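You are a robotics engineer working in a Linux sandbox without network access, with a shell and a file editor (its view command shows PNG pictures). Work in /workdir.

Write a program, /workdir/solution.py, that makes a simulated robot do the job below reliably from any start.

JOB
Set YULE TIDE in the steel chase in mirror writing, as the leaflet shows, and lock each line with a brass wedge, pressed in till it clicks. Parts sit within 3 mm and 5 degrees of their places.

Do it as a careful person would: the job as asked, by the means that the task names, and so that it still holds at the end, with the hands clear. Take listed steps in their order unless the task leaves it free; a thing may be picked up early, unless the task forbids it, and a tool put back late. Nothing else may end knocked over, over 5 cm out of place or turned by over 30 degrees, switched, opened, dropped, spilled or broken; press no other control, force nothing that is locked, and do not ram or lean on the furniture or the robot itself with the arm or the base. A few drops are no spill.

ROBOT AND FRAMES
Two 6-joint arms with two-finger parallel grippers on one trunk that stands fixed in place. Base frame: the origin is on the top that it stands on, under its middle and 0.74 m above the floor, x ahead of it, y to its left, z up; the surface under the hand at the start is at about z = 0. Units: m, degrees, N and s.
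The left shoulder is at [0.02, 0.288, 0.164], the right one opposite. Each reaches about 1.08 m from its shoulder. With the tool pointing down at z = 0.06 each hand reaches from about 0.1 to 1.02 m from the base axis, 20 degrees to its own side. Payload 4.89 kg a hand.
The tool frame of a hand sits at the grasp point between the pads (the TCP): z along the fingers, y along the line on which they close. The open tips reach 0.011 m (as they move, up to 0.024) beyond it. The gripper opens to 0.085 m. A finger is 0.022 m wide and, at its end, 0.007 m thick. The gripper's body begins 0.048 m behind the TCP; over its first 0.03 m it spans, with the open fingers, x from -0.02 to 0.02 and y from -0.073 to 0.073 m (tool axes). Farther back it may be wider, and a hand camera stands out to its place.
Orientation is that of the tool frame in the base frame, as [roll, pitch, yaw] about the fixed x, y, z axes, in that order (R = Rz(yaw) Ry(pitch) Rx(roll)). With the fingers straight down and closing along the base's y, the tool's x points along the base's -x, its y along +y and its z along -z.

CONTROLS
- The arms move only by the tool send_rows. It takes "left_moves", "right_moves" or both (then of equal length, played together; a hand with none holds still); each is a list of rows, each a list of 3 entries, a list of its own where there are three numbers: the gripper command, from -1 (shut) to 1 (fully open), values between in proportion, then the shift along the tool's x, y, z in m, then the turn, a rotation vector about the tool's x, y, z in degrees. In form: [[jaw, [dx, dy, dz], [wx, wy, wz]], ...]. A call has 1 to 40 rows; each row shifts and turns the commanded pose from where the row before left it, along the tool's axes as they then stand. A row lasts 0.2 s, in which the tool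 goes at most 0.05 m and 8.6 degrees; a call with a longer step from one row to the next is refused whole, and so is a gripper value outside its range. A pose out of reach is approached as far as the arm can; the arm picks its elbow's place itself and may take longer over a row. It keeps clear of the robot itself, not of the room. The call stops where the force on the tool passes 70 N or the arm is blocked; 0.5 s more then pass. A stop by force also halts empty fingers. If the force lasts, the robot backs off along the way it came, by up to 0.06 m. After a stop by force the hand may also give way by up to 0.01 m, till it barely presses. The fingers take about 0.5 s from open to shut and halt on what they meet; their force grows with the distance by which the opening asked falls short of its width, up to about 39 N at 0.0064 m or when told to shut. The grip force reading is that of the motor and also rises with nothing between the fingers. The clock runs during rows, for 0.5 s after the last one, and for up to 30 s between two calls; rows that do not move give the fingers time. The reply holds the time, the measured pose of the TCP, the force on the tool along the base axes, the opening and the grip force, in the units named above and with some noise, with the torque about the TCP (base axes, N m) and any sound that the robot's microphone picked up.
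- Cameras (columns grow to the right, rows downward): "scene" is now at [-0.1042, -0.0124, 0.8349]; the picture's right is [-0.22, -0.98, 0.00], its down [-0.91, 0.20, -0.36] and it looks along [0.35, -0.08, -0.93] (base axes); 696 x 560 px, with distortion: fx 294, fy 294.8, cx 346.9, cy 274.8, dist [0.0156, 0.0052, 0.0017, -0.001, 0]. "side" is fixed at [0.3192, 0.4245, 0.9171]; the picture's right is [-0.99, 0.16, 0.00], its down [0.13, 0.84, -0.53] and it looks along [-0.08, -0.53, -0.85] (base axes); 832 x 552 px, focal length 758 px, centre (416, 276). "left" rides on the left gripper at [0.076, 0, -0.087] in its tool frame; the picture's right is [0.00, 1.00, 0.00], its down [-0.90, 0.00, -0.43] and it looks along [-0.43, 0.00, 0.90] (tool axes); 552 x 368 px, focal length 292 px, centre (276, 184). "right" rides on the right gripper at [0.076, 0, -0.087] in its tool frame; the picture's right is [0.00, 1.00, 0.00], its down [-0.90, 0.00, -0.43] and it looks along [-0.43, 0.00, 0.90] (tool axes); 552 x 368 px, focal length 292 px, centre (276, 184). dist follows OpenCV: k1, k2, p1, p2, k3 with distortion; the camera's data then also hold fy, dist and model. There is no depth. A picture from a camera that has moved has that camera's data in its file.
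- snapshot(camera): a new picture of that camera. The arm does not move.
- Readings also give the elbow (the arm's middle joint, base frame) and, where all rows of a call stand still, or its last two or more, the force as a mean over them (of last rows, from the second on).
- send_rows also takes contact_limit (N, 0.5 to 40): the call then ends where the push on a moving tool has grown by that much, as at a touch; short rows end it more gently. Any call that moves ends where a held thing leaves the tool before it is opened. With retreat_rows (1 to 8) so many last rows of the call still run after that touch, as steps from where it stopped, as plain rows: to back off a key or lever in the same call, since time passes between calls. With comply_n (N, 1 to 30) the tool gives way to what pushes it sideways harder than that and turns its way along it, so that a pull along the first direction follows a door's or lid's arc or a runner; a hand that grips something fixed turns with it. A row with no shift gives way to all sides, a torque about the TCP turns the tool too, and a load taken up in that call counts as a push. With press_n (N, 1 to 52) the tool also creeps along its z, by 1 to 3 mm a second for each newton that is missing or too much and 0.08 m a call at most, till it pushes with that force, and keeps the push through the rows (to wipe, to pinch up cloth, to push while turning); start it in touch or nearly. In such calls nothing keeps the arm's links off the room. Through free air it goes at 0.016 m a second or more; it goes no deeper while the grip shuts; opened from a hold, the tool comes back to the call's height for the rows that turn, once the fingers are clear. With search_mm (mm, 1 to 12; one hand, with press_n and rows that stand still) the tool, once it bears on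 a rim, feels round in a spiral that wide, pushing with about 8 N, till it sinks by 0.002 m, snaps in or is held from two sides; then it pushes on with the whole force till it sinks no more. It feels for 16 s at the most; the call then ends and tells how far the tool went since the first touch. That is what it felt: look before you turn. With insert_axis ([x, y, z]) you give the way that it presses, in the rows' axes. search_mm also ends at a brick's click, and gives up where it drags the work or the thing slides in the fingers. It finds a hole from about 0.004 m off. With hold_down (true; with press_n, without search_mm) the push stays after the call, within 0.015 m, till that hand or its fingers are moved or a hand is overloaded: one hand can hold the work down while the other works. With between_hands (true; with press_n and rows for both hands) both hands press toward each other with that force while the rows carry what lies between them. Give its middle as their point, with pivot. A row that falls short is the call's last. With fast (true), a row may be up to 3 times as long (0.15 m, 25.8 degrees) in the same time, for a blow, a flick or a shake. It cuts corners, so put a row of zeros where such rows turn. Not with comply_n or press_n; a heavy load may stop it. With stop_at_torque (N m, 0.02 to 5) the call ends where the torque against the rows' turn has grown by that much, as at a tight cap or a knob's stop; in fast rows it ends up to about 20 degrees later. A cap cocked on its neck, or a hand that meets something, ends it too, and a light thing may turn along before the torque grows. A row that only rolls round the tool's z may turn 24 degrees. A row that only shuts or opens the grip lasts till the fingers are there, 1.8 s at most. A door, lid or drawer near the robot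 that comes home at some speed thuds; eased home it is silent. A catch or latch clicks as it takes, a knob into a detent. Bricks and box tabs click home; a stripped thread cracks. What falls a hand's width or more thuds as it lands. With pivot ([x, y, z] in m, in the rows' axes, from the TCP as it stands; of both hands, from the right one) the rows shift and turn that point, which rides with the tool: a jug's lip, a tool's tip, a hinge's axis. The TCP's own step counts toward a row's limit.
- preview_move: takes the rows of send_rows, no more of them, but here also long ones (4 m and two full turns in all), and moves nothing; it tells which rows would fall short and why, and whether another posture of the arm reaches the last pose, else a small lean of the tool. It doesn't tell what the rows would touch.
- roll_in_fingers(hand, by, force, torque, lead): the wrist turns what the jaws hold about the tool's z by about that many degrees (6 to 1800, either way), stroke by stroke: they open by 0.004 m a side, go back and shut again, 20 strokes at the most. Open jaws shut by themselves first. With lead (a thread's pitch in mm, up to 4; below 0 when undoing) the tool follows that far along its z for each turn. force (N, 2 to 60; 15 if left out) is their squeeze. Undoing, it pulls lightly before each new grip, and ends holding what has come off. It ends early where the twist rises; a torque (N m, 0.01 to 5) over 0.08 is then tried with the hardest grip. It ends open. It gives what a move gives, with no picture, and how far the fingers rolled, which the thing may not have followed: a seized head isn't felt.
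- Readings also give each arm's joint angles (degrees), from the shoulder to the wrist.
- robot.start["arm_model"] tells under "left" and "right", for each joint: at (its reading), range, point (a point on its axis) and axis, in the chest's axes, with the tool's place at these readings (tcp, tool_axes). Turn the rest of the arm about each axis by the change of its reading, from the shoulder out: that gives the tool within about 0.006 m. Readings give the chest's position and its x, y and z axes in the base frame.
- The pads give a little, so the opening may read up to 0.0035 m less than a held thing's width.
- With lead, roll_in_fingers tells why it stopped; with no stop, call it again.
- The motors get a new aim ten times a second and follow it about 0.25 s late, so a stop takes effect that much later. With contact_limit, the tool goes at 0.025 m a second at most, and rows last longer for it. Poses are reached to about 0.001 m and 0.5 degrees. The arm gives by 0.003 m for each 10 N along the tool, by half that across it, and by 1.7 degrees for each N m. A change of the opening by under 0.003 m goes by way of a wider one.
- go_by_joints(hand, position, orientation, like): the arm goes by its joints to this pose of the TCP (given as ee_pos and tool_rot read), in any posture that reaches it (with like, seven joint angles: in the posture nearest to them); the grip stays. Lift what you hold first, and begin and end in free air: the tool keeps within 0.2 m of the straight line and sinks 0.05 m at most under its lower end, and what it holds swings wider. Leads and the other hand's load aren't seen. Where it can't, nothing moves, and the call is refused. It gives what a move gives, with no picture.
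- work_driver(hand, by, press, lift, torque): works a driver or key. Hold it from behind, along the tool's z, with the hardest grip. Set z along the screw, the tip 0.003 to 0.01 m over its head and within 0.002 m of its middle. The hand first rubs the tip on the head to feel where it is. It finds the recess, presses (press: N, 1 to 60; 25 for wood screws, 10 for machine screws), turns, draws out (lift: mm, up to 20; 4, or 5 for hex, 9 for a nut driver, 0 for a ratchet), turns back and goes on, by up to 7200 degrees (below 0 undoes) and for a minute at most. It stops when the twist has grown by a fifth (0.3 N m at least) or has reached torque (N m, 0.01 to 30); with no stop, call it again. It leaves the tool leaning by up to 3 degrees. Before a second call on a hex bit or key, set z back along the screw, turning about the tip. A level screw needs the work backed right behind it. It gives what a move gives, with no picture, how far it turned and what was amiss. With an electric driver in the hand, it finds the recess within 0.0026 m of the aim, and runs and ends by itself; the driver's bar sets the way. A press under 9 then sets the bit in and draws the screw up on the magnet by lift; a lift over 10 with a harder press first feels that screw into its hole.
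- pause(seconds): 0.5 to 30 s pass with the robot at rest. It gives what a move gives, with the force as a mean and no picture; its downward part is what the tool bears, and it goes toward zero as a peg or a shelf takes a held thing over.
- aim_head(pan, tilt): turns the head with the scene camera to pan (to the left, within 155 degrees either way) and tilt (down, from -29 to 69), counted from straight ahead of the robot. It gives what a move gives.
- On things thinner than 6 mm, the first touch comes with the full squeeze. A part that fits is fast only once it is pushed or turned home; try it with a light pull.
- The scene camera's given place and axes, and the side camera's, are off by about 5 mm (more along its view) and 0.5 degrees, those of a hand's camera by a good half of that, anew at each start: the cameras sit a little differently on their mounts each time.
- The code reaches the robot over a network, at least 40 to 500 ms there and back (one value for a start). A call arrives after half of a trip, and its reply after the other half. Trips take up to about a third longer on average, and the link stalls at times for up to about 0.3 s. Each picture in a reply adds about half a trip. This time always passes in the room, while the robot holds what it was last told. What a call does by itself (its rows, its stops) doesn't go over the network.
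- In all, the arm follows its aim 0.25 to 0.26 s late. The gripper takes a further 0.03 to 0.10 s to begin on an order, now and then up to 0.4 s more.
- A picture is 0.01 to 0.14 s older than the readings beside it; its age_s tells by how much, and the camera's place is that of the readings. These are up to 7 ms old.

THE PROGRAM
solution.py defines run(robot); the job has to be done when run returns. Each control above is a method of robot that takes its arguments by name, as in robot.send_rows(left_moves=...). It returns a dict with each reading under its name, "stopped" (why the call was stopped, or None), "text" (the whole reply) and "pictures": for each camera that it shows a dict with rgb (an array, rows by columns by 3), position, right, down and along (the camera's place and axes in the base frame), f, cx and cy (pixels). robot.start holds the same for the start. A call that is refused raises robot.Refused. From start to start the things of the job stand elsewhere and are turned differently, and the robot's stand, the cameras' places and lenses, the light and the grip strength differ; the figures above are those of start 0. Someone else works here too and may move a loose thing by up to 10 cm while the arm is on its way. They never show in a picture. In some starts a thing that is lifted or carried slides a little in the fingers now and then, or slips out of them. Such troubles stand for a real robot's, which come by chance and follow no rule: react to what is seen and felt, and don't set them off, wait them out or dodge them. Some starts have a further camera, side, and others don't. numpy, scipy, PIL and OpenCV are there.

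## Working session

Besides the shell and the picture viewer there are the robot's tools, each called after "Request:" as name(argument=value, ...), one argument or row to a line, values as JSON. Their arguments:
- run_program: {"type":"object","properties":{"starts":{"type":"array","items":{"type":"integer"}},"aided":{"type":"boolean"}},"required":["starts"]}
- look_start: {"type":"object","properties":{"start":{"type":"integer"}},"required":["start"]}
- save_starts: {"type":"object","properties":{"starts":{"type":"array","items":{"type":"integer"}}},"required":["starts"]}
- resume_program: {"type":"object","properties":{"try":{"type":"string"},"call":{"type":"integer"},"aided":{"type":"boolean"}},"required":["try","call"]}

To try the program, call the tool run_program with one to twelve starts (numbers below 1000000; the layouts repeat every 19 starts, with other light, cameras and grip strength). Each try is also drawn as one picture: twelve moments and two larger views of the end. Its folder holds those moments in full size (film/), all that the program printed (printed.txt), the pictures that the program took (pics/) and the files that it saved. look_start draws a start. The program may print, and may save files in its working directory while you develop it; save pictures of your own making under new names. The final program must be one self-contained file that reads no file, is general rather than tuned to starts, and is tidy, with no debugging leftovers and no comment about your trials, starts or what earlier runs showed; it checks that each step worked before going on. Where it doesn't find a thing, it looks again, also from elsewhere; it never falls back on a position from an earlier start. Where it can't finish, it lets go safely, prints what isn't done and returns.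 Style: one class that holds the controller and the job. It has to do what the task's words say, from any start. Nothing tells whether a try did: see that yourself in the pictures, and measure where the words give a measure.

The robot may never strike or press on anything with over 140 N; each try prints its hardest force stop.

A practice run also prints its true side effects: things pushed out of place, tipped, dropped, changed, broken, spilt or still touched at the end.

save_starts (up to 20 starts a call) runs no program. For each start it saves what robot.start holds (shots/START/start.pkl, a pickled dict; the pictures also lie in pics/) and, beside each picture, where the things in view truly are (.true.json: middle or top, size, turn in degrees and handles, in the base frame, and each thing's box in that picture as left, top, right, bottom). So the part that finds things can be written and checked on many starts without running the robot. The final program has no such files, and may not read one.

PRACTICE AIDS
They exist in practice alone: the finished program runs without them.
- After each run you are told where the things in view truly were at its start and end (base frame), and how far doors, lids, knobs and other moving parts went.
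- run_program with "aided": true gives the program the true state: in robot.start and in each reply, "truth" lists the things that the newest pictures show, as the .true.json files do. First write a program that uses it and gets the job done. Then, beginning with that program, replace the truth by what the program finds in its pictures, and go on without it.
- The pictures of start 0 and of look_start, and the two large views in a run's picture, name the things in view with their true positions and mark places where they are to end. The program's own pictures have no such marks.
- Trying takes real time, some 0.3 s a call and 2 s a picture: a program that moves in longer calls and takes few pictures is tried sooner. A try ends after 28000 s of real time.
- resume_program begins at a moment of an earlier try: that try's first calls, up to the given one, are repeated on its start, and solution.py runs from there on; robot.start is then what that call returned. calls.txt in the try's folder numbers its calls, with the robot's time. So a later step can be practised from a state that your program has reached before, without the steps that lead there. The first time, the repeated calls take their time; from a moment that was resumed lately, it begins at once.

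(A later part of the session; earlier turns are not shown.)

```bash
cd /workdir/dev; cat parts/30_shapes.py parts/40_vision.py
```

```text
# ---------------------------------------------------------------- the shapes of the things

MAT_TOP, CHASE_FLOOR, CHASE_TOP = 0.009, 0.012, 0.022
WEDGE = "wedge"
# Each line as it is set, from the chase's right end to its left: the middle of its pocket
# (toward the red triangle), half the pocket's length and the parts.
LINES = [(0.034, 0.0657, ("Y", "U", "L", "E", WEDGE)),
         (-0.034, 0.0607, ("T", "I", "D", "E", WEDGE))]
# Each block's width, then the outline of its mirrored letter and of any hole in it, in mm.
LETTERS = {
    "Y": (32, "12.6 17 5 17 -2.2 3 -9.8 17 -12.6 17 -3.6 -2 -3.6 -17 3.6 -17 3.6 -2"),
    "U": (31, "12.5 17 5 17 5 -6.5 2.4 -10.8 -1.6 -12.8 -5.6 -12 -9.6 -7.5 -9.8 17 -12.5 17 "
              "-12.5 -6.5 -8.5 -14 -2.5 -17 3 -17 8.5 -14 12.5 -6.5"),
    "L": (24, "8.7 17 1.3 17 1.3 -14.2 -8.7 -14.2 -8.7 -17 8.7 -17"),
    "E": (27, "10.2 17 -10.2 17 -10.2 14.2 2.8 14.2 2.8 6.9 -6.2 6.9 -6.2 4.1 2.8 4.1 "
              "2.8 -14.2 -10.2 -14.2 -10.2 -17 10.2 -17"),
    "T": (30, "11.7 17 -11.7 17 -11.7 14.2 -3.7 14.2 -3.7 -17 3.7 -17 3.7 14.2 11.7 14.2"),
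    "I": (14, "3.7 17 -3.7 17 -3.7 -17 3.7 -17"),
    "D": (34, "14 17 3.5 17 -6.5 13.5 -11.5 9 -14 3.3 -14 -3.3 -11.5 -9 -6.5 -13.5 3.5 -17 14 -17",
          "6.5 14.2 6.5 -14.2 0 -13.3 -7 -9.5 -11.2 -2.5 -11.2 2.5 -7 9.5 0 13.3"),
    "V": (35, "14.2 17 6.8 17 -2.2 -7 -11.6 17 -14.2 17 -2 -17 3.9 -17"),
    "F": (26, "9.5 17 -9.5 17 -9.5 14.2 2.1 14.2 2.1 6.9 -6.2 6.9 -6.2 4.1 2.1 4.1 2.1 -17 9.5 -17"),
    "P": (28, "11 17 -0.2 17 -5.2 15.3 -9.2 12.4 -11.2 7.7 -9.2 1.7 3.6 -4.9 3.6 -17 11 -17",
          "3.6 14.2 3.6 -0.5 0 0.3 -6.4 3.4 -8.4 7.6 -6.8 10.7 -2.4 13.5"),
}


def rectangle(left, right, low, high):
    return np.array([(left, low), (right, low), (right, high), (left, high)], float)


def prism(outline, bottom, top, weights, spacing=3.5, pose=np.eye(4)):
    """Samples along the edges of an upright prism (mm, its outline running anticlockwise).
    Each row holds a point, the stretch of edge that it stands for, the normals of the faces to
    the left and right of that, and the weights of the evidence that counts there."""
    corners = np.column_stack([outline, 0 * outline[:, 0]])
    sides = np.roll(corners, -1, 0) - corners
    walls = unit(np.cross(sides, Z))
    edges = []
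    for corner, side, wall, before in zip(corners, sides, walls, np.roll(walls, 1, 0)):
        edges += [(corner + top * Z, side, Z, wall), (corner + bottom * Z, side, wall, -Z)]
        if top - bottom > 5:
            edges.append((corner + bottom * Z, (top - bottom) * Z, before, wall))
    rows = []
    for start, side, left, right in edges:
        count = int(np.ceil(norm(side) / spacing))
        for share in (np.arange(count) + 0.5) / count:
            vectors = np.array([(start + share * side) / 1000, side / count / 1000, left, right])
            rows.append(np.r_[(vectors @ pose[:3, :3].T).ravel(), weights])
    return np.array(rows, np.float32)


def make_shapes():
    """Each thing's half size, its body's top, the colour that marks it and its edges, about its
    middle (the chase: about the table under it). x runs along a line of type, y up the letters."""
    plain, marked, both = (1, 0.5, 0), (0, 0, 1), (0.6, 0.5, 0.6)   # outline, crease, colour
    shapes = {}
    for letter, (width, *outlines) in LETTERS.items():
        edges = [prism(rectangle(-width / 2, width / 2, -21, 21), -11.5, 8.5, plain, 6)]
        edges += [prism(np.array(outline.split(), float).reshape(-1, 2), 8.5, 11.5, marked, 6)
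                  for outline in outlines]
        shapes[letter] = SimpleNamespace(half=np.array([width / 2000, 0.021, 0.0115]), top=0.0085,
                                         colour="ink", edges=np.vstack(edges))
    profile = np.array([(6, -9.5), (8, -1), (8, 9.5), (-8, 9.5), (-8, -1), (-6, -9.5)])
    shapes[WEDGE] = SimpleNamespace(half=np.array([0.008, 0.0208, 0.0095]), top=0.0095, colour="brass",
                                    edges=prism(profile, -20.8, 20.8, both, 5, turn(X, 90)))
    top, floor = CHASE_TOP * 1000, CHASE_FLOOR * 1000
    edges = [prism(rectangle(-88, 88, -72, 72), MAT_TOP * 1000, top, plain, 12),
             prism(np.array([(-14, 58), (14, 58), (0, 70)]), top, top, marked, 6)]
    for middle, half, _ in LINES:
        pocket = rectangle(-half, half, middle - 0.0213, middle + 0.0213) * 1000
        edges.append(prism(pocket[::-1], floor, top, plain, 8))
    shapes["chase"] = SimpleNamespace(half=np.array([0.088, 0.072, CHASE_TOP]), colour="red",
                                      edges=np.vstack(edges))
    return shapes


def make_slots(middle, half, names):
    """Where the parts of a line belong in the chase."""
    slots, right = [], half
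    for name in names:
        width, _, height = SHAPES[name].half
        x = width - half if name == WEDGE else right - width
        slots.append(SimpleNamespace(name=name, pose=shift([x, middle, CHASE_FLOOR + height]), filled=False))
        right -= 2 * width
    return slots


def likenesses(name):
    """The turns that leave the thing looking the same."""
    return turn(Z, [0, 180] if name in ("I", WEDGE) else [0])


def depth_below(name, pose):
    """How far the thing reaches below its middle."""
    return np.abs(pose[..., 2, :3]) @ SHAPES[name].half


SHAPES = make_shapes()
UPRIGHT = [np.eye(4)]
FALLEN = [turn(Y, 90), turn(Y, -90), turn(Y, 180), turn(X, 90), turn(X, -90)]


# ---------------------------------------------------------------- pictures

MAT_COLOUR = np.array([65, 100, 83], np.float32)
LYING_FLAT = (0.004, 0.004, 0, 0, 0, 8)
LYING_ANYHOW = (0.004, 0.004, 0.003, 8, 8, 8)
WIDE_SEARCH = (6, 5, 4, 3, 2, 2, 1.5, 1.5, 1.5)


def blur(image, sigma):
    return cv2.GaussianBlur(image, (0, 0), sigma)


def ramp(values, low, high):
    return np.clip((values - low) / (high - low), 0, 1)


def white_balance(rgb):
    """Gains that give the green mat its usual colour, or None if too little of it shows."""
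    pixels, gains = blur(rgb, 2)[::3, ::3].reshape(-1, 3), np.ones(3, np.float32)
    for _ in range(3):
        red, green, blue = (pixels * gains).T
        mat = pixels[(green > 1.15 * red) & (green > 1.03 * blue) & (green > 40)]
        if len(mat) < 1500:
            return None
        gains = MAT_COLOUR / np.median(mat, 0).astype(np.float32)
    return gains


def project(view, points):
    """Pixels and depths of points."""
    local = place(inv(view.camera), points) @ view.lens.T
    return local[:, :2] / np.maximum(local[:, 2:], 1e-3), local[:, 2]


def make_view(picture, hand, mount, gains, balls):
    """A picture with its camera, and with what the balls hide marked as blind."""
    view = SimpleNamespace(
        rgb=picture["rgb"], hand=hand, gains=gains, clear=np.ones(picture["rgb"].shape[:2], np.uint8),
        camera=frame(picture["right"], picture["down"], picture["along"], picture["position"]) @ mount,
        lens=np.array([[picture["f"], 0, picture["cx"] - 0.5],
                       [0, picture["f"], picture["cy"] - 0.5], [0, 0, 1]]))
    pixels, depths = project(view, balls[:, :3])
    for pixel, depth, ball in zip(pixels, depths, balls):
        if depth > 1.2 * ball[3] + 0.01 and np.abs(pixel).max() < 2000:
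            slant = norm(ball[:3] - view.camera[:3, 3]) / depth
            size = picture["f"] * ball[3] / depth * min(slant, 1.3)
            cv2.circle(view.clear, tuple(int(p) for p in pixel), int(size) + 5, 0, -1)
    return view


def colours(rgb, gains):
    """How much each pixel looks like the things that are looked for, and the picture with the
    mat's ruling taken out."""
    rgb = rgb.astype(np.float32)
    glare = ramp(np.minimum(rgb[..., 0], rgb[..., 1]), 244, 252)
    rgb = rgb * gains
    unruled = cv2.morphologyEx(rgb, cv2.MORPH_OPEN, np.ones((7, 7)))
    on_mat = (ramp(unruled[..., 1] / (unruled[..., 0] + 1), 1.06, 1.2)
              * ramp(unruled[..., 1] / (unruled[..., 2] + 1), 0.98, 1.05)
              * ramp(rgb[..., 1] / (rgb[..., 0] + 1), 0.98, 1.08))
    rgb = rgb + on_mat[..., None] * (0.8 * MAT_COLOUR - rgb)
    red, green, blue = np.moveaxis(rgb + 8, -1, 0)
    yellow = np.log(green / blue)
    return SimpleNamespace(
        picture=np.dstack([np.log(green + 15), 1.5 * np.log(red / green), 1.5 * yellow]),
        ink=(blue - red) / 80, red=ramp(red / green, 1.2, 1.8),
        brass=np.maximum(np.clip(yellow, 0.25, 0.9), 0.9 * glare), mat=on_mat,
        ground=(on_mat > 0.3) | ((blur(yellow, 1) > 0.17) & (red < 1.5 * green)))


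def slopes(image):
    return cv2.Scharr(image, -1, 1, 0) / 32, cv2.Scharr(image, -1, 0, 1) / 32


def patches(views, centre, radius, pitch=0.0007, most=None, floor=-1):
    """Squares of the best views, all of one scale and looking straight at centre. Edges that lie
    below floor are taken to be hidden in them."""
    size, found = 2 * int(radius / pitch), []
    for view in views:
        ray = centre - view.camera[:3, 3]
        camera = turn(swing(view.camera[:3, 2], ray)) @ view.camera
        camera[:3, 3] = view.camera[:3, 3]
        focal = norm(ray) / pitch
        lens = np.array([[focal, 0, size / 2], [0, focal, size / 2], [0, 0, 1]])
        warp = lens @ camera[:3, :3].T @ view.camera[:3, :3] @ inv(view.lens)
        clear = cv2.warpPerspective(view.clear, warp, (size, size), flags=cv2.INTER_NEAREST)
        share = clear[size // 4:-size // 4, size // 4:-size // 4].mean()
        if ray @ view.camera[:3, 2] > 0 and share > 0.3:
            found.append(SimpleNamespace(
                view=view, camera=camera, focal=focal, pitch=pitch, warp=warp, floor=floor, maps={},
                clear=clear.astype(np.float32), worth=(share * camera[2, 2]) ** 2 / focal))
    found = sorted(found, key=lambda patch: -patch.worth)[:most]
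    for patch in found:
        rgb = cv2.warpPerspective(patch.view.rgb, patch.warp, (size, size), flags=cv2.INTER_CUBIC,
                                  borderMode=cv2.BORDER_REPLICATE)
        patch.colours = colours(rgb, patch.view.gains)
    return found


def edge_maps(patch, colour, spread=0):
    """Per pixel: the way across any edge (its angle doubled), and the way in which the colour
    grows; both are about 1 long on a clear edge."""
    if (colour, spread) not in patch.maps:
        gx, gy = slopes(blur(patch.colours.picture, 0.8))
        energy = (gx ** 2 + gy ** 2).sum(-1)
        scale = np.sqrt(energy * (2 * blur(energy, 3) + 0.012 ** 2)) + 0.004 ** 2
        cx, cy = slopes(blur(getattr(patch.colours, colour), 0.8))
        norm = np.sqrt(2 * blur(cx ** 2 + cy ** 2, 3) + 0.04 ** 2)
        maps = np.dstack([(gx ** 2 - gy ** 2).sum(-1) / scale, 2 * (gx * gy).sum(-1) / scale,
                          cx / norm, cy / norm]).astype(np.float32) * patch.clear[..., None]
        patch.maps[colour, spread] = blur(maps, spread) if spread else maps
    return patch.maps[colour, spread]


def outlines(name, poses, patch):
    """The edge samples that the patch would show of the thing at each pose: whose they are,
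    their pixels and normals there, what counts as evidence, and how they move with the pose."""
    shape = SHAPES[name]
    points, stretches, lefts, rights, weights = np.split(shape.edges, 5, axis=1)
    local = (inv(patch.camera) @ poses).astype(np.float32)
    eye = inv(local)[:, :3, 3]
    left, right = (np.float32(eye @ faces.T > dot(points, faces)) for faces in (lefts, rights))
    plain = np.where(left == right, left * weights[:, 1], weights[:, 0])
    signed = (left - right) * weights[:, 2] * ((eye[:, 2:] > 0) | (shape.colour != "ink"))
    above = poses[:, 2, :3] @ points.T + poses[:, 2, 3:] > patch.floor
    owner, sample = np.nonzero((plain + np.abs(signed)) * above)
    plain, signed = plain[owner, sample], signed[owner, sample]
    arms, along = ((v @ local[:, :3, :3].swapaxes(1, 2))[owner, sample] for v in (points, stretches))
    spots = arms + local[owner, :3, 3]
    rays = spots[:, :2] / spots[:, 2:]
    dx, dy = (along[:, :2] - rays * along[:, 2:]).T
    length = np.hypot(dx, dy) + 1e-9
    nx, ny = dy / length, -dx / length
    pixels = (rays * patch.focal + len(patch.clear) / 2).astype(np.float32)
    normals = np.column_stack([nx, ny])
    pull = np.column_stack([normals, -dot(normals, rays)]) * patch.focal / spots[:, 2:]
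    worth = plain + np.abs(signed)
    signs = np.column_stack([plain * (nx * nx - ny * ny), plain * 2 * nx * ny, signed * nx, signed * ny])
    return SimpleNamespace(
        owner=owner, pixels=pixels, normals=normals, signs=(signs / worth[:, None]).astype(np.float32),
        length=length * worth * cv2.remap(patch.clear, pixels[None], None, cv2.INTER_NEAREST)[0],
        pull=pull @ patch.camera[:3, :3].T, arms=arms @ patch.camera[:3, :3].T)


def response(edges, maps, offsets):
    """How well the maps bear out each edge sample, at each of these offsets in pixels."""
    u, v = (edges.pixels[:, i, None] + offsets[..., i].astype(np.float32) for i in (0, 1))
    values = cv2.remap(maps, u, v, cv2.INTER_LINEAR)
    return sum(values[..., i] * edges.signs[:, i, None] for i in range(4))


def scan(name, poses, shifts, seen, most):
    """The likeliest of these poses, each moved by the best of the shifts."""
    merits = np.zeros((len(poses), len(shifts)))
    for patch in seen:
        edges = outlines(name, poses, patch)
        offsets = shifts @ patch.camera[:3, :2] / patch.pitch
        found = response(edges, edge_maps(patch, SHAPES[name].colour, 2.5), offsets)
        merits += ((edges.owner == np.arange(len(poses))[:, None]) * edges.length) @ (found - 0.06)
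    best = np.argsort(-merits.max(1))[:most]
    return shift(shifts[merits.argmax(1)[best]]) @ poses[best], merits.max(1)[best]


def nudge(poses, steps):
    """The poses shifted and turned (m, degrees) about their own origins."""
    moved = turn(steps[..., 3:]) @ poses
    moved[..., :3, 3] = poses[..., :3, 3] + steps[..., :3]
    return moved


def refine(name, starts, seen, doubt, windows=(4, 3, 3, 2, 2, 1.5, 1.5)):
    """Draws the thing's edges onto those in the patches, from each start; gives the best fit.
    doubt tells how far it may shift and turn: six widths, or six such steps as rows."""
    freedom = np.diag(doubt) if np.ndim(doubt) == 1 else doubt
    moves, poses = np.zeros((len(starts), 6)), starts
    for window in windows:
        reach = np.linspace(-2, 2, 2 * int(1.5 * window) + 3) * window
        stiffness, force = np.tile(np.eye(6), (len(starts), 1, 1)), -moves
        found, shown = np.zeros((2, len(starts)))
        for patch in seen:
            edges = outlines(name, poses, patch)
            strength = response(edges, edge_maps(patch, SHAPES[name].colour),
                                reach[:, None] * edges.normals[:, None])
            peaks = np.maximum(strength, 0) ** 3 * np.exp(-0.5 * (reach / window) ** 2)
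            miss = peaks @ reach / (peaks.sum(1) + 1e-6)
            levers = np.hstack([edges.pull, np.radians(np.cross(edges.arms, edges.pull))]) @ freedom.T
            owned = (edges.owner == np.arange(len(starts))[:, None]) * edges.length
            weighted = (owned * np.sqrt(peaks.max(1)) / (0.002 * window ** 2))[:, None] * levers.T
            stiffness, force = stiffness + weighted @ levers, force + weighted @ miss
            found, shown = found + owned @ strength[:, len(reach) // 2], shown + owned.sum(1)
        moves = moves + np.linalg.solve(stiffness, force[..., None])[..., 0]
        poses = nudge(starts, moves @ freedom)
    best = np.argmax(found - 0.3 * shown)
    return SimpleNamespace(name=name, pose=poses[best], merit=found[best] - 0.3 * shown[best],
                           quality=found[best] / (shown[best] + 0.03), shown=shown[best])


def ground_point(view, pixels, height):
    """Where the rays through pixels pass this height."""
    rays = np.column_stack([pixels, np.ones(len(pixels))]) @ inv(view.lens).T @ view.camera[:3, :3].T
    return view.camera[:3, 3] + rays * (height - view.camera[2, 3]) / rays[:, 2:]


def square(reach, step):
    """Level shifts up to reach either way."""
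    steps = np.arange(-round(reach / step), round(reach / step) + 1) * step
    return grid(steps, steps, [0])


def find_chase(views):
    """Tries each small red mark as the chase's triangle."""
    fits = []
    for view in views:
        red = colours(view.rgb, view.gains).red * view.clear > 0.5
        _, _, boxes, middles = cv2.connectedComponentsWithStats(red.astype(np.uint8))
        for mark in ground_point(view, middles[(boxes[:, 4] > 25) & (boxes[:, 4] < 600)], CHASE_TOP):
            seen = patches([view], mark, 0.18, 0.0015)
            poses = shift(mark * [1, 1, 0]) @ turn(Z, np.arange(0, 360, 4)) @ shift(-0.062 * Y)
            starts = scan("chase", poses, square(0.003, 0.003), seen, 2)[0]
            fits.append(refine("chase", starts, seen, (0.005, 0.005, 0, 0, 0, 3)))
    return max((fit for fit in fits if fit.quality > 0.65), key=lambda fit: fit.merit, default=None)


def calibrate(views, chase):
    """The chase's pose and each camera's true place on its mount, from views of the chase."""
    corners = grid([-0.07, 0.07], [-0.06, 0.06], [CHASE_TOP])
    sightings = []
    for view in views:
        seen = patches([view], chase[:3, 3], 0.13, 0.0009)
        fit = refine("chase", chase[None], seen, (0.005,) * 3 + (0.5,) * 3, WIDE_SEARCH)
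        if fit.quality > 0.7 and fit.shown > 0.9:
            sightings.append((view, project(view, place(fit.pose, corners))[0]))

    def unpack(x):
        mounts = {hand: shift(y[:3] / 1000) @ turn(y[3:]) for hand, y in zip(SIDE, x[3:].reshape(2, 6))}
        return chase @ shift([x[0] / 1000, x[1] / 1000, 0]) @ turn(Z, x[2]), mounts

    def errors(x):
        pose, mounts = unpack(x)
        misses = [project(SimpleNamespace(camera=view.camera @ mounts[view.hand], lens=view.lens),
                          place(pose, corners))[0] - pixels for view, pixels in sightings]
        return np.r_[np.ravel(misses) / 0.3, x[3:] / np.tile([3, 3, 3, 0.3, 0.3, 0.3], 2)]

    return unpack(least_squares(errors, np.zeros(15), loss="soft_l1").x)
```

```bash
cd /workdir/dev; cat parts/50_room.py parts/55_grasps.py
```

```text
# ---------------------------------------------------------------- the room

CELL = 0.003
MAP_X, MAP_Y = np.arange(-0.09, 0.87, CELL), np.arange(-0.78, 0.78, CELL)
MAP_POINTS = grid(MAP_X, MAP_Y, [0]).reshape(len(MAP_X), len(MAP_Y), 3)
LEVELS = np.arange(0.045, 0.275, 0.015, dtype=np.float32)
# Before the room is mapped, the arms stay over the highest level and close to the robot.
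UNKNOWN_ROOM = SimpleNamespace(spans=np.zeros(MAP_POINTS.shape[:2] + LEVELS.shape, np.float32),
                               low=np.array([-1, -0.52]), high=np.array([0.62, 0.52]))


def disc(radius):
    return cv2.getStructuringElement(cv2.MORPH_ELLIPSE, (2 * radius + 1,) * 2)


def without_specks(mask, least):
    _, labels, boxes, _ = cv2.connectedComponentsWithStats(mask.astype(np.uint8))
    return mask & (boxes[:, 4] > least)[labels]


def on_map(view, image, height):
    """An image of the view as it falls on the map at this height."""
    plane = np.array([[0, CELL, MAP_X[0]], [CELL, 0, MAP_Y[0]], [0, 0, height], [0, 0, 1]])
    warp = view.lens @ inv(view.camera)[:3] @ plane
    ahead = np.add.outer(np.arange(len(MAP_X)) * warp[2, 1], np.arange(len(MAP_Y)) * warp[2, 0])
    return (ahead > 0.03 - warp[2, 2]) * cv2.warpPerspective(
        image.astype(np.float32), warp, ahead.shape[::-1], flags=cv2.INTER_LINEAR | cv2.WARP_INVERSE_MAP)


def map_room(views, chase):
    """The mat; how far each spot is from what may reach each level (all space counts as taken
    unless the table or the mat shows through it); how far the ground was seen to go before any
    wall; and how much each spot looks like a small thing with corners."""
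    free = np.zeros(LEVELS.shape + MAP_POINTS.shape[:2], bool)
    bare, green, corners, weight = np.zeros((4,) + free.shape[1:])
    for view in views:
        seen, eye = colours(view.rgb, view.gains), view.camera[:3, 3]
        ground = cv2.morphologyEx(seen.ground.astype(np.uint8), cv2.MORPH_CLOSE, disc(1))
        ground = without_specks(cv2.morphologyEx(ground, cv2.MORPH_OPEN, disc(2)) * view.clear > 0, 5000)
        for level, height in zip(free, LEVELS):
            level |= on_map(view, ground, height) > 0.9
        slant = norm(MAP_POINTS[..., :2] - eye[:2], axis=-1) / eye[2]
        bare += (on_map(view, ground, 0) > 0.9) & (slant < 0.7)
        green += on_map(view, (seen.mat - 0.3) * view.clear, MAT_TOP)
        near_ground = cv2.morphologyEx(ground.astype(np.uint8), cv2.MORPH_CLOSE, disc(9)) * view.clear
        gx, gy = slopes(blur(seen.picture, 0.7))
        scale = cv2.erode(near_ground, disc(2)) / ((gx ** 2 + gy ** 2).sum(-1) + 0.03 ** 2)
        width = 0.007 * view.lens[0, 0] / eye[2]
        xx, xy, yy = (blur(g.sum(-1) * scale, width) for g in (gx * gx, gx * gy, gy * gy))
        trust = cv2.erode(near_ground, disc(3), borderValue=0) / eye[2] ** 2
        corners += on_map(view, (xx + yy - np.hypot(xx - yy, 2 * xy)) * width * trust, 0.022) * (slant < 1)
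        weight += on_map(view, trust, 0.022) * (slant < 1)
    free[-1] = True
    beside_chase = box_distance(MAP_POINTS, chase, SHAPES["chase"].half)
    taken = without_specks((bare == 0) & (beside_chase > 0.015), 100)
    taken = cv2.morphologyEx(taken.astype(np.uint8), cv2.MORPH_CLOSE, np.ones((15, 15)))
    (x, y), size, angle = cv2.minAreaRect(MAP_POINTS[without_specks(green > 0, 2000), :2].astype(np.float32))
    mat = SimpleNamespace(pose=shift([x, y, 0]) @ turn(Z, angle), half=np.r_[np.add(size, CELL) / 2, MAT_TOP])
    x, y = MAP_POINTS[..., 0], np.abs(MAP_POINTS[..., 1])
    robot = (np.hypot(x - RIGHT_BASE[0], y + RIGHT_BASE[1]) < 0.13) | (np.hypot(x, y) < 0.1) | (x < 0.03)
    heights = taken * ~robot * LEVELS[free.argmax(0)]
    ground = MAP_POINTS[without_specks(bare > 0, 2000), :2]
    return SimpleNamespace(
        spans=CELL * np.dstack([cv2.distanceTransform(np.uint8(heights < level), cv2.DIST_L2, 5)
                                for level in LEVELS]),
        low=np.minimum(UNKNOWN_ROOM.low, ground.min(0) + 0.04),
        high=np.maximum(UNKNOWN_ROOM.high, ground.max(0) - 0.04),
        mat=mat, corners=corners / (weight + 2) * (1 - taken) * (beside_chase > 0.002)
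        * (box_distance(MAP_POINTS, mat.pose, mat.half) < 0.22))


def room_distance(room, points):
    """Distance of points from the walls and from the large things on the table."""
    cells = np.rint((points[..., :2] - MAP_POINTS[0, 0, :2]) / CELL).astype(int)
    cells = np.clip(cells, 0, np.subtract(MAP_POINTS.shape[:2], 1))
    over = np.maximum(points[..., 2:3].astype(np.float32) - LEVELS, 0)
    things = np.sqrt((room.spans[cells[..., 0], cells[..., 1]] ** 2 + over ** 2).min(-1))
    return np.minimum(things, wall_distance(room, points))


def wall_distance(room, points):
    return np.minimum(points[..., :2] - room.low, room.high - points[..., :2]).min(-1)


def supports(spot, mat, chase):
    """How a thing may lie at a spot, as (slope, level, doubt): flat on the table, the mat or the
    chase, askew across the edge of either, or half in a pocket."""
    found, edges = [], []
    for pose, half, level in ((mat.pose, mat.half, 0.007), (chase, SHAPES["chase"].half, 0.017)):
        edge, *beside = box_distance(spot + 1e-4 * np.array([0 * X, X, Y]), pose, half + Z)
        edges.append(edge)
        if -0.015 < edge < 0.038:
            found.append((turn(unit(np.cross(Z, [*(beside - edge), 0])), 20), level, LYING_ANYHOW))
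    levels = {0: edges[0] > -0.003, MAT_TOP: edges[0] < 0.012 and edges[1] > -0.003,
              CHASE_TOP: edges[1] < 0.012, CHASE_FLOOR: edges[1] < -0.015}
    found += [(np.eye(4), level, LYING_FLAT) for level, possible in levels.items() if possible]
    if edges[1] < -0.005:
        found += [(turn(chase[:3, :3] @ axis, 18), 0.021, LYING_ANYHOW) for axis in (X, -X, Y, -Y)]
    return found


def recognise(spot, seen, supports, names, attitudes):
    """Fits of these things, lying in these attitudes near a spot."""
    trials, fits = [], []
    for name, attitude, (slope, level, doubt) in product(names, attitudes, supports):
        middle = shift([*spot[:2], level + depth_below(name, attitude)])
        poses = middle @ slope @ turn(Z, np.arange(0, 360, 12)) @ attitude
        starts, merits = scan(name, poses, square(0.018, 0.0036), seen[:2], 4)
        trials.append((merits[0], name, starts, doubt))
    for _, name, starts, doubt in sorted(trials, key=lambda trial: -trial[0])[:10]:
        fits.append(refine(name, starts, seen, doubt))
        fits[-1].merit *= (1 if doubt is LYING_FLAT else 0.9) * (1 if tilt_of(starts[0]) < 135 else 0.85)
    return fits


def best_of(fits):
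    """The best fit, with the odds of each name against its own."""
    fits = sorted(fits, key=lambda fit: fit.merit)
    fits[-1].odds = {fit.name: fit.merit / max(fits[-1].merit, 1e-6) for fit in fits}
    return fits[-1]


def overlap(part, other):
    return box_distance(part.pose[:3, 3], other.pose, SHAPES[other.name].half) < 0.005


def find_parts(views, room, chase, wanted):
    """The blocks and wedges that show in the views; wanted ones may have fallen over."""
    corners, sites, missing = room.corners.copy(), [], list(wanted)
    while (smooth := blur(corners, 3.5)).max() > 0.7 and len(sites) < 45:
        spot = MAP_POINTS[np.unravel_index(smooth.argmax(), smooth.shape)] + 0.02 * Z
        site = spot, patches(views, spot, 0.055, most=4), supports(spot, room.mat, chase)
        fits = recognise(*site, [*LETTERS, WEDGE], UPRIGHT)
        fit = best_of(fits)
        firm = fit.quality > 0.62 and fit.name != WEDGE
        sites.append((None if firm else site, fits))
        corners[norm(MAP_POINTS[..., :2] - spot[:2], axis=-1) < 0.015] = 0
        if fit.quality > 0.45:
            corners[box_distance(MAP_POINTS + fit.pose[2, 3] * Z, fit.pose, SHAPES[fit.name].half) < 0.012] = 0
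        if firm and fit.name in missing:
            missing.remove(fit.name)
    found = [best_of(fits + (recognise(*site, sorted(set(missing)), FALLEN) if site else []))
             for site, fits in sites]
    parts = []
    for fit in sorted(found, key=lambda fit: -fit.merit):
        if fit.quality > 0.45 and not any(overlap(fit, part) for part in parts):
            parts.append(fit)
    return parts


# ---------------------------------------------------------------- grasps

HOVER = 0.07
MOST_LEAN = 62
# How a part may be laid down, each with the number of grasps that it then takes to set it.
RESTS = list(zip((1, 2, 2, 3, 3, 3), UPRIGHT + FALLEN))


def lean_of(tools):
    return 180 - tilt_of(tools)


def gripping_balls(width, opening):
    """Balls that fill the hand as it shuts from opening to width, with room to spare at the back."""
    balls = np.vstack([hand_balls(opening), finger_balls(width), finger_balls(width) * [1, -1, 1, 1]])
    balls[:, 3] += 0.05 * np.maximum(-balls[:, 2], 0)
    return balls


def backed_off(tools):
    """Poses from which the fingers come down on a part without brushing it."""
    across = tools[..., :3, 1]
    return shift(HOVER * unit(Z - across * across[..., 2:])) @ tools


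def setting_grasps(name):
    """The tool poses, in the part's frame, with which it can be set: across its length, clear of
    the chase's rim and of the block to its right."""
    shape = SHAPES[name]
    tcp = [min(0, shape.half[0] - 0.013), 0, shape.top - 0.0075 + tip_reach(2 * shape.half[1])]
    return shift(tcp) @ pointing_down([0, 180])


def shifting_grasps(name, axis):
    """Tool poses, in the part's frame, that shut along this axis of it, and the share of a full
    hold that the pads get there."""
    shape, closing, other = SHAPES[name], np.eye(3)[axis], np.eye(3)[axis - 1]
    pitch, roll, aside, deep = grid(np.arange(0, 360, 10), [0, 180], np.arange(-2, 3) * 0.004,
                                    np.arange(-3, 3) * 0.003).T
    tips = (frame(np.cross(closing, other), closing, other) @ turn(Y, pitch) @ turn(Z, roll)
            @ shift(np.column_stack([aside, 0 * aside, deep])))
    pad = place(tips, grid(np.linspace(-0.009, 0.009, 7), [0], -np.arange(0.001, 0.024, 0.002)))
    touching = (np.abs(pad) < shape.half).all(-1) & (pad[..., 2] < shape.top)
    return tips @ shift(-tip_reach(2 * shape.half[axis]) * Z), np.minimum(touching.sum(1) / 36, 1)


def resting_costs(name, grasps, balls):
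    """What it costs to lay the part down from each grasp, in the best attitude that this allows."""
    costs = []
    for steps, attitude in RESTS:
        tools = shift(depth_below(name, attitude) * Z) @ attitude @ grasps
        gaps = (tools[:, 2, :3] @ balls[:, :3].T + tools[:, 2, 3:] - balls[:, 3]).min(1)
        possible = (gaps > 0.002) & (lean_of(tools) < MOST_LEAN)
        costs.append(np.where(possible, 10 * steps + (lean_of(tools) / 60) ** 2, np.inf))
    return np.min(costs, 0)


def tightness(gaps, ample):
    """A cost that grows as a gap gets narrower than ample."""
    return np.where(gaps > 0, 2 * np.maximum(1 - gaps / ample, 0), np.inf)
```

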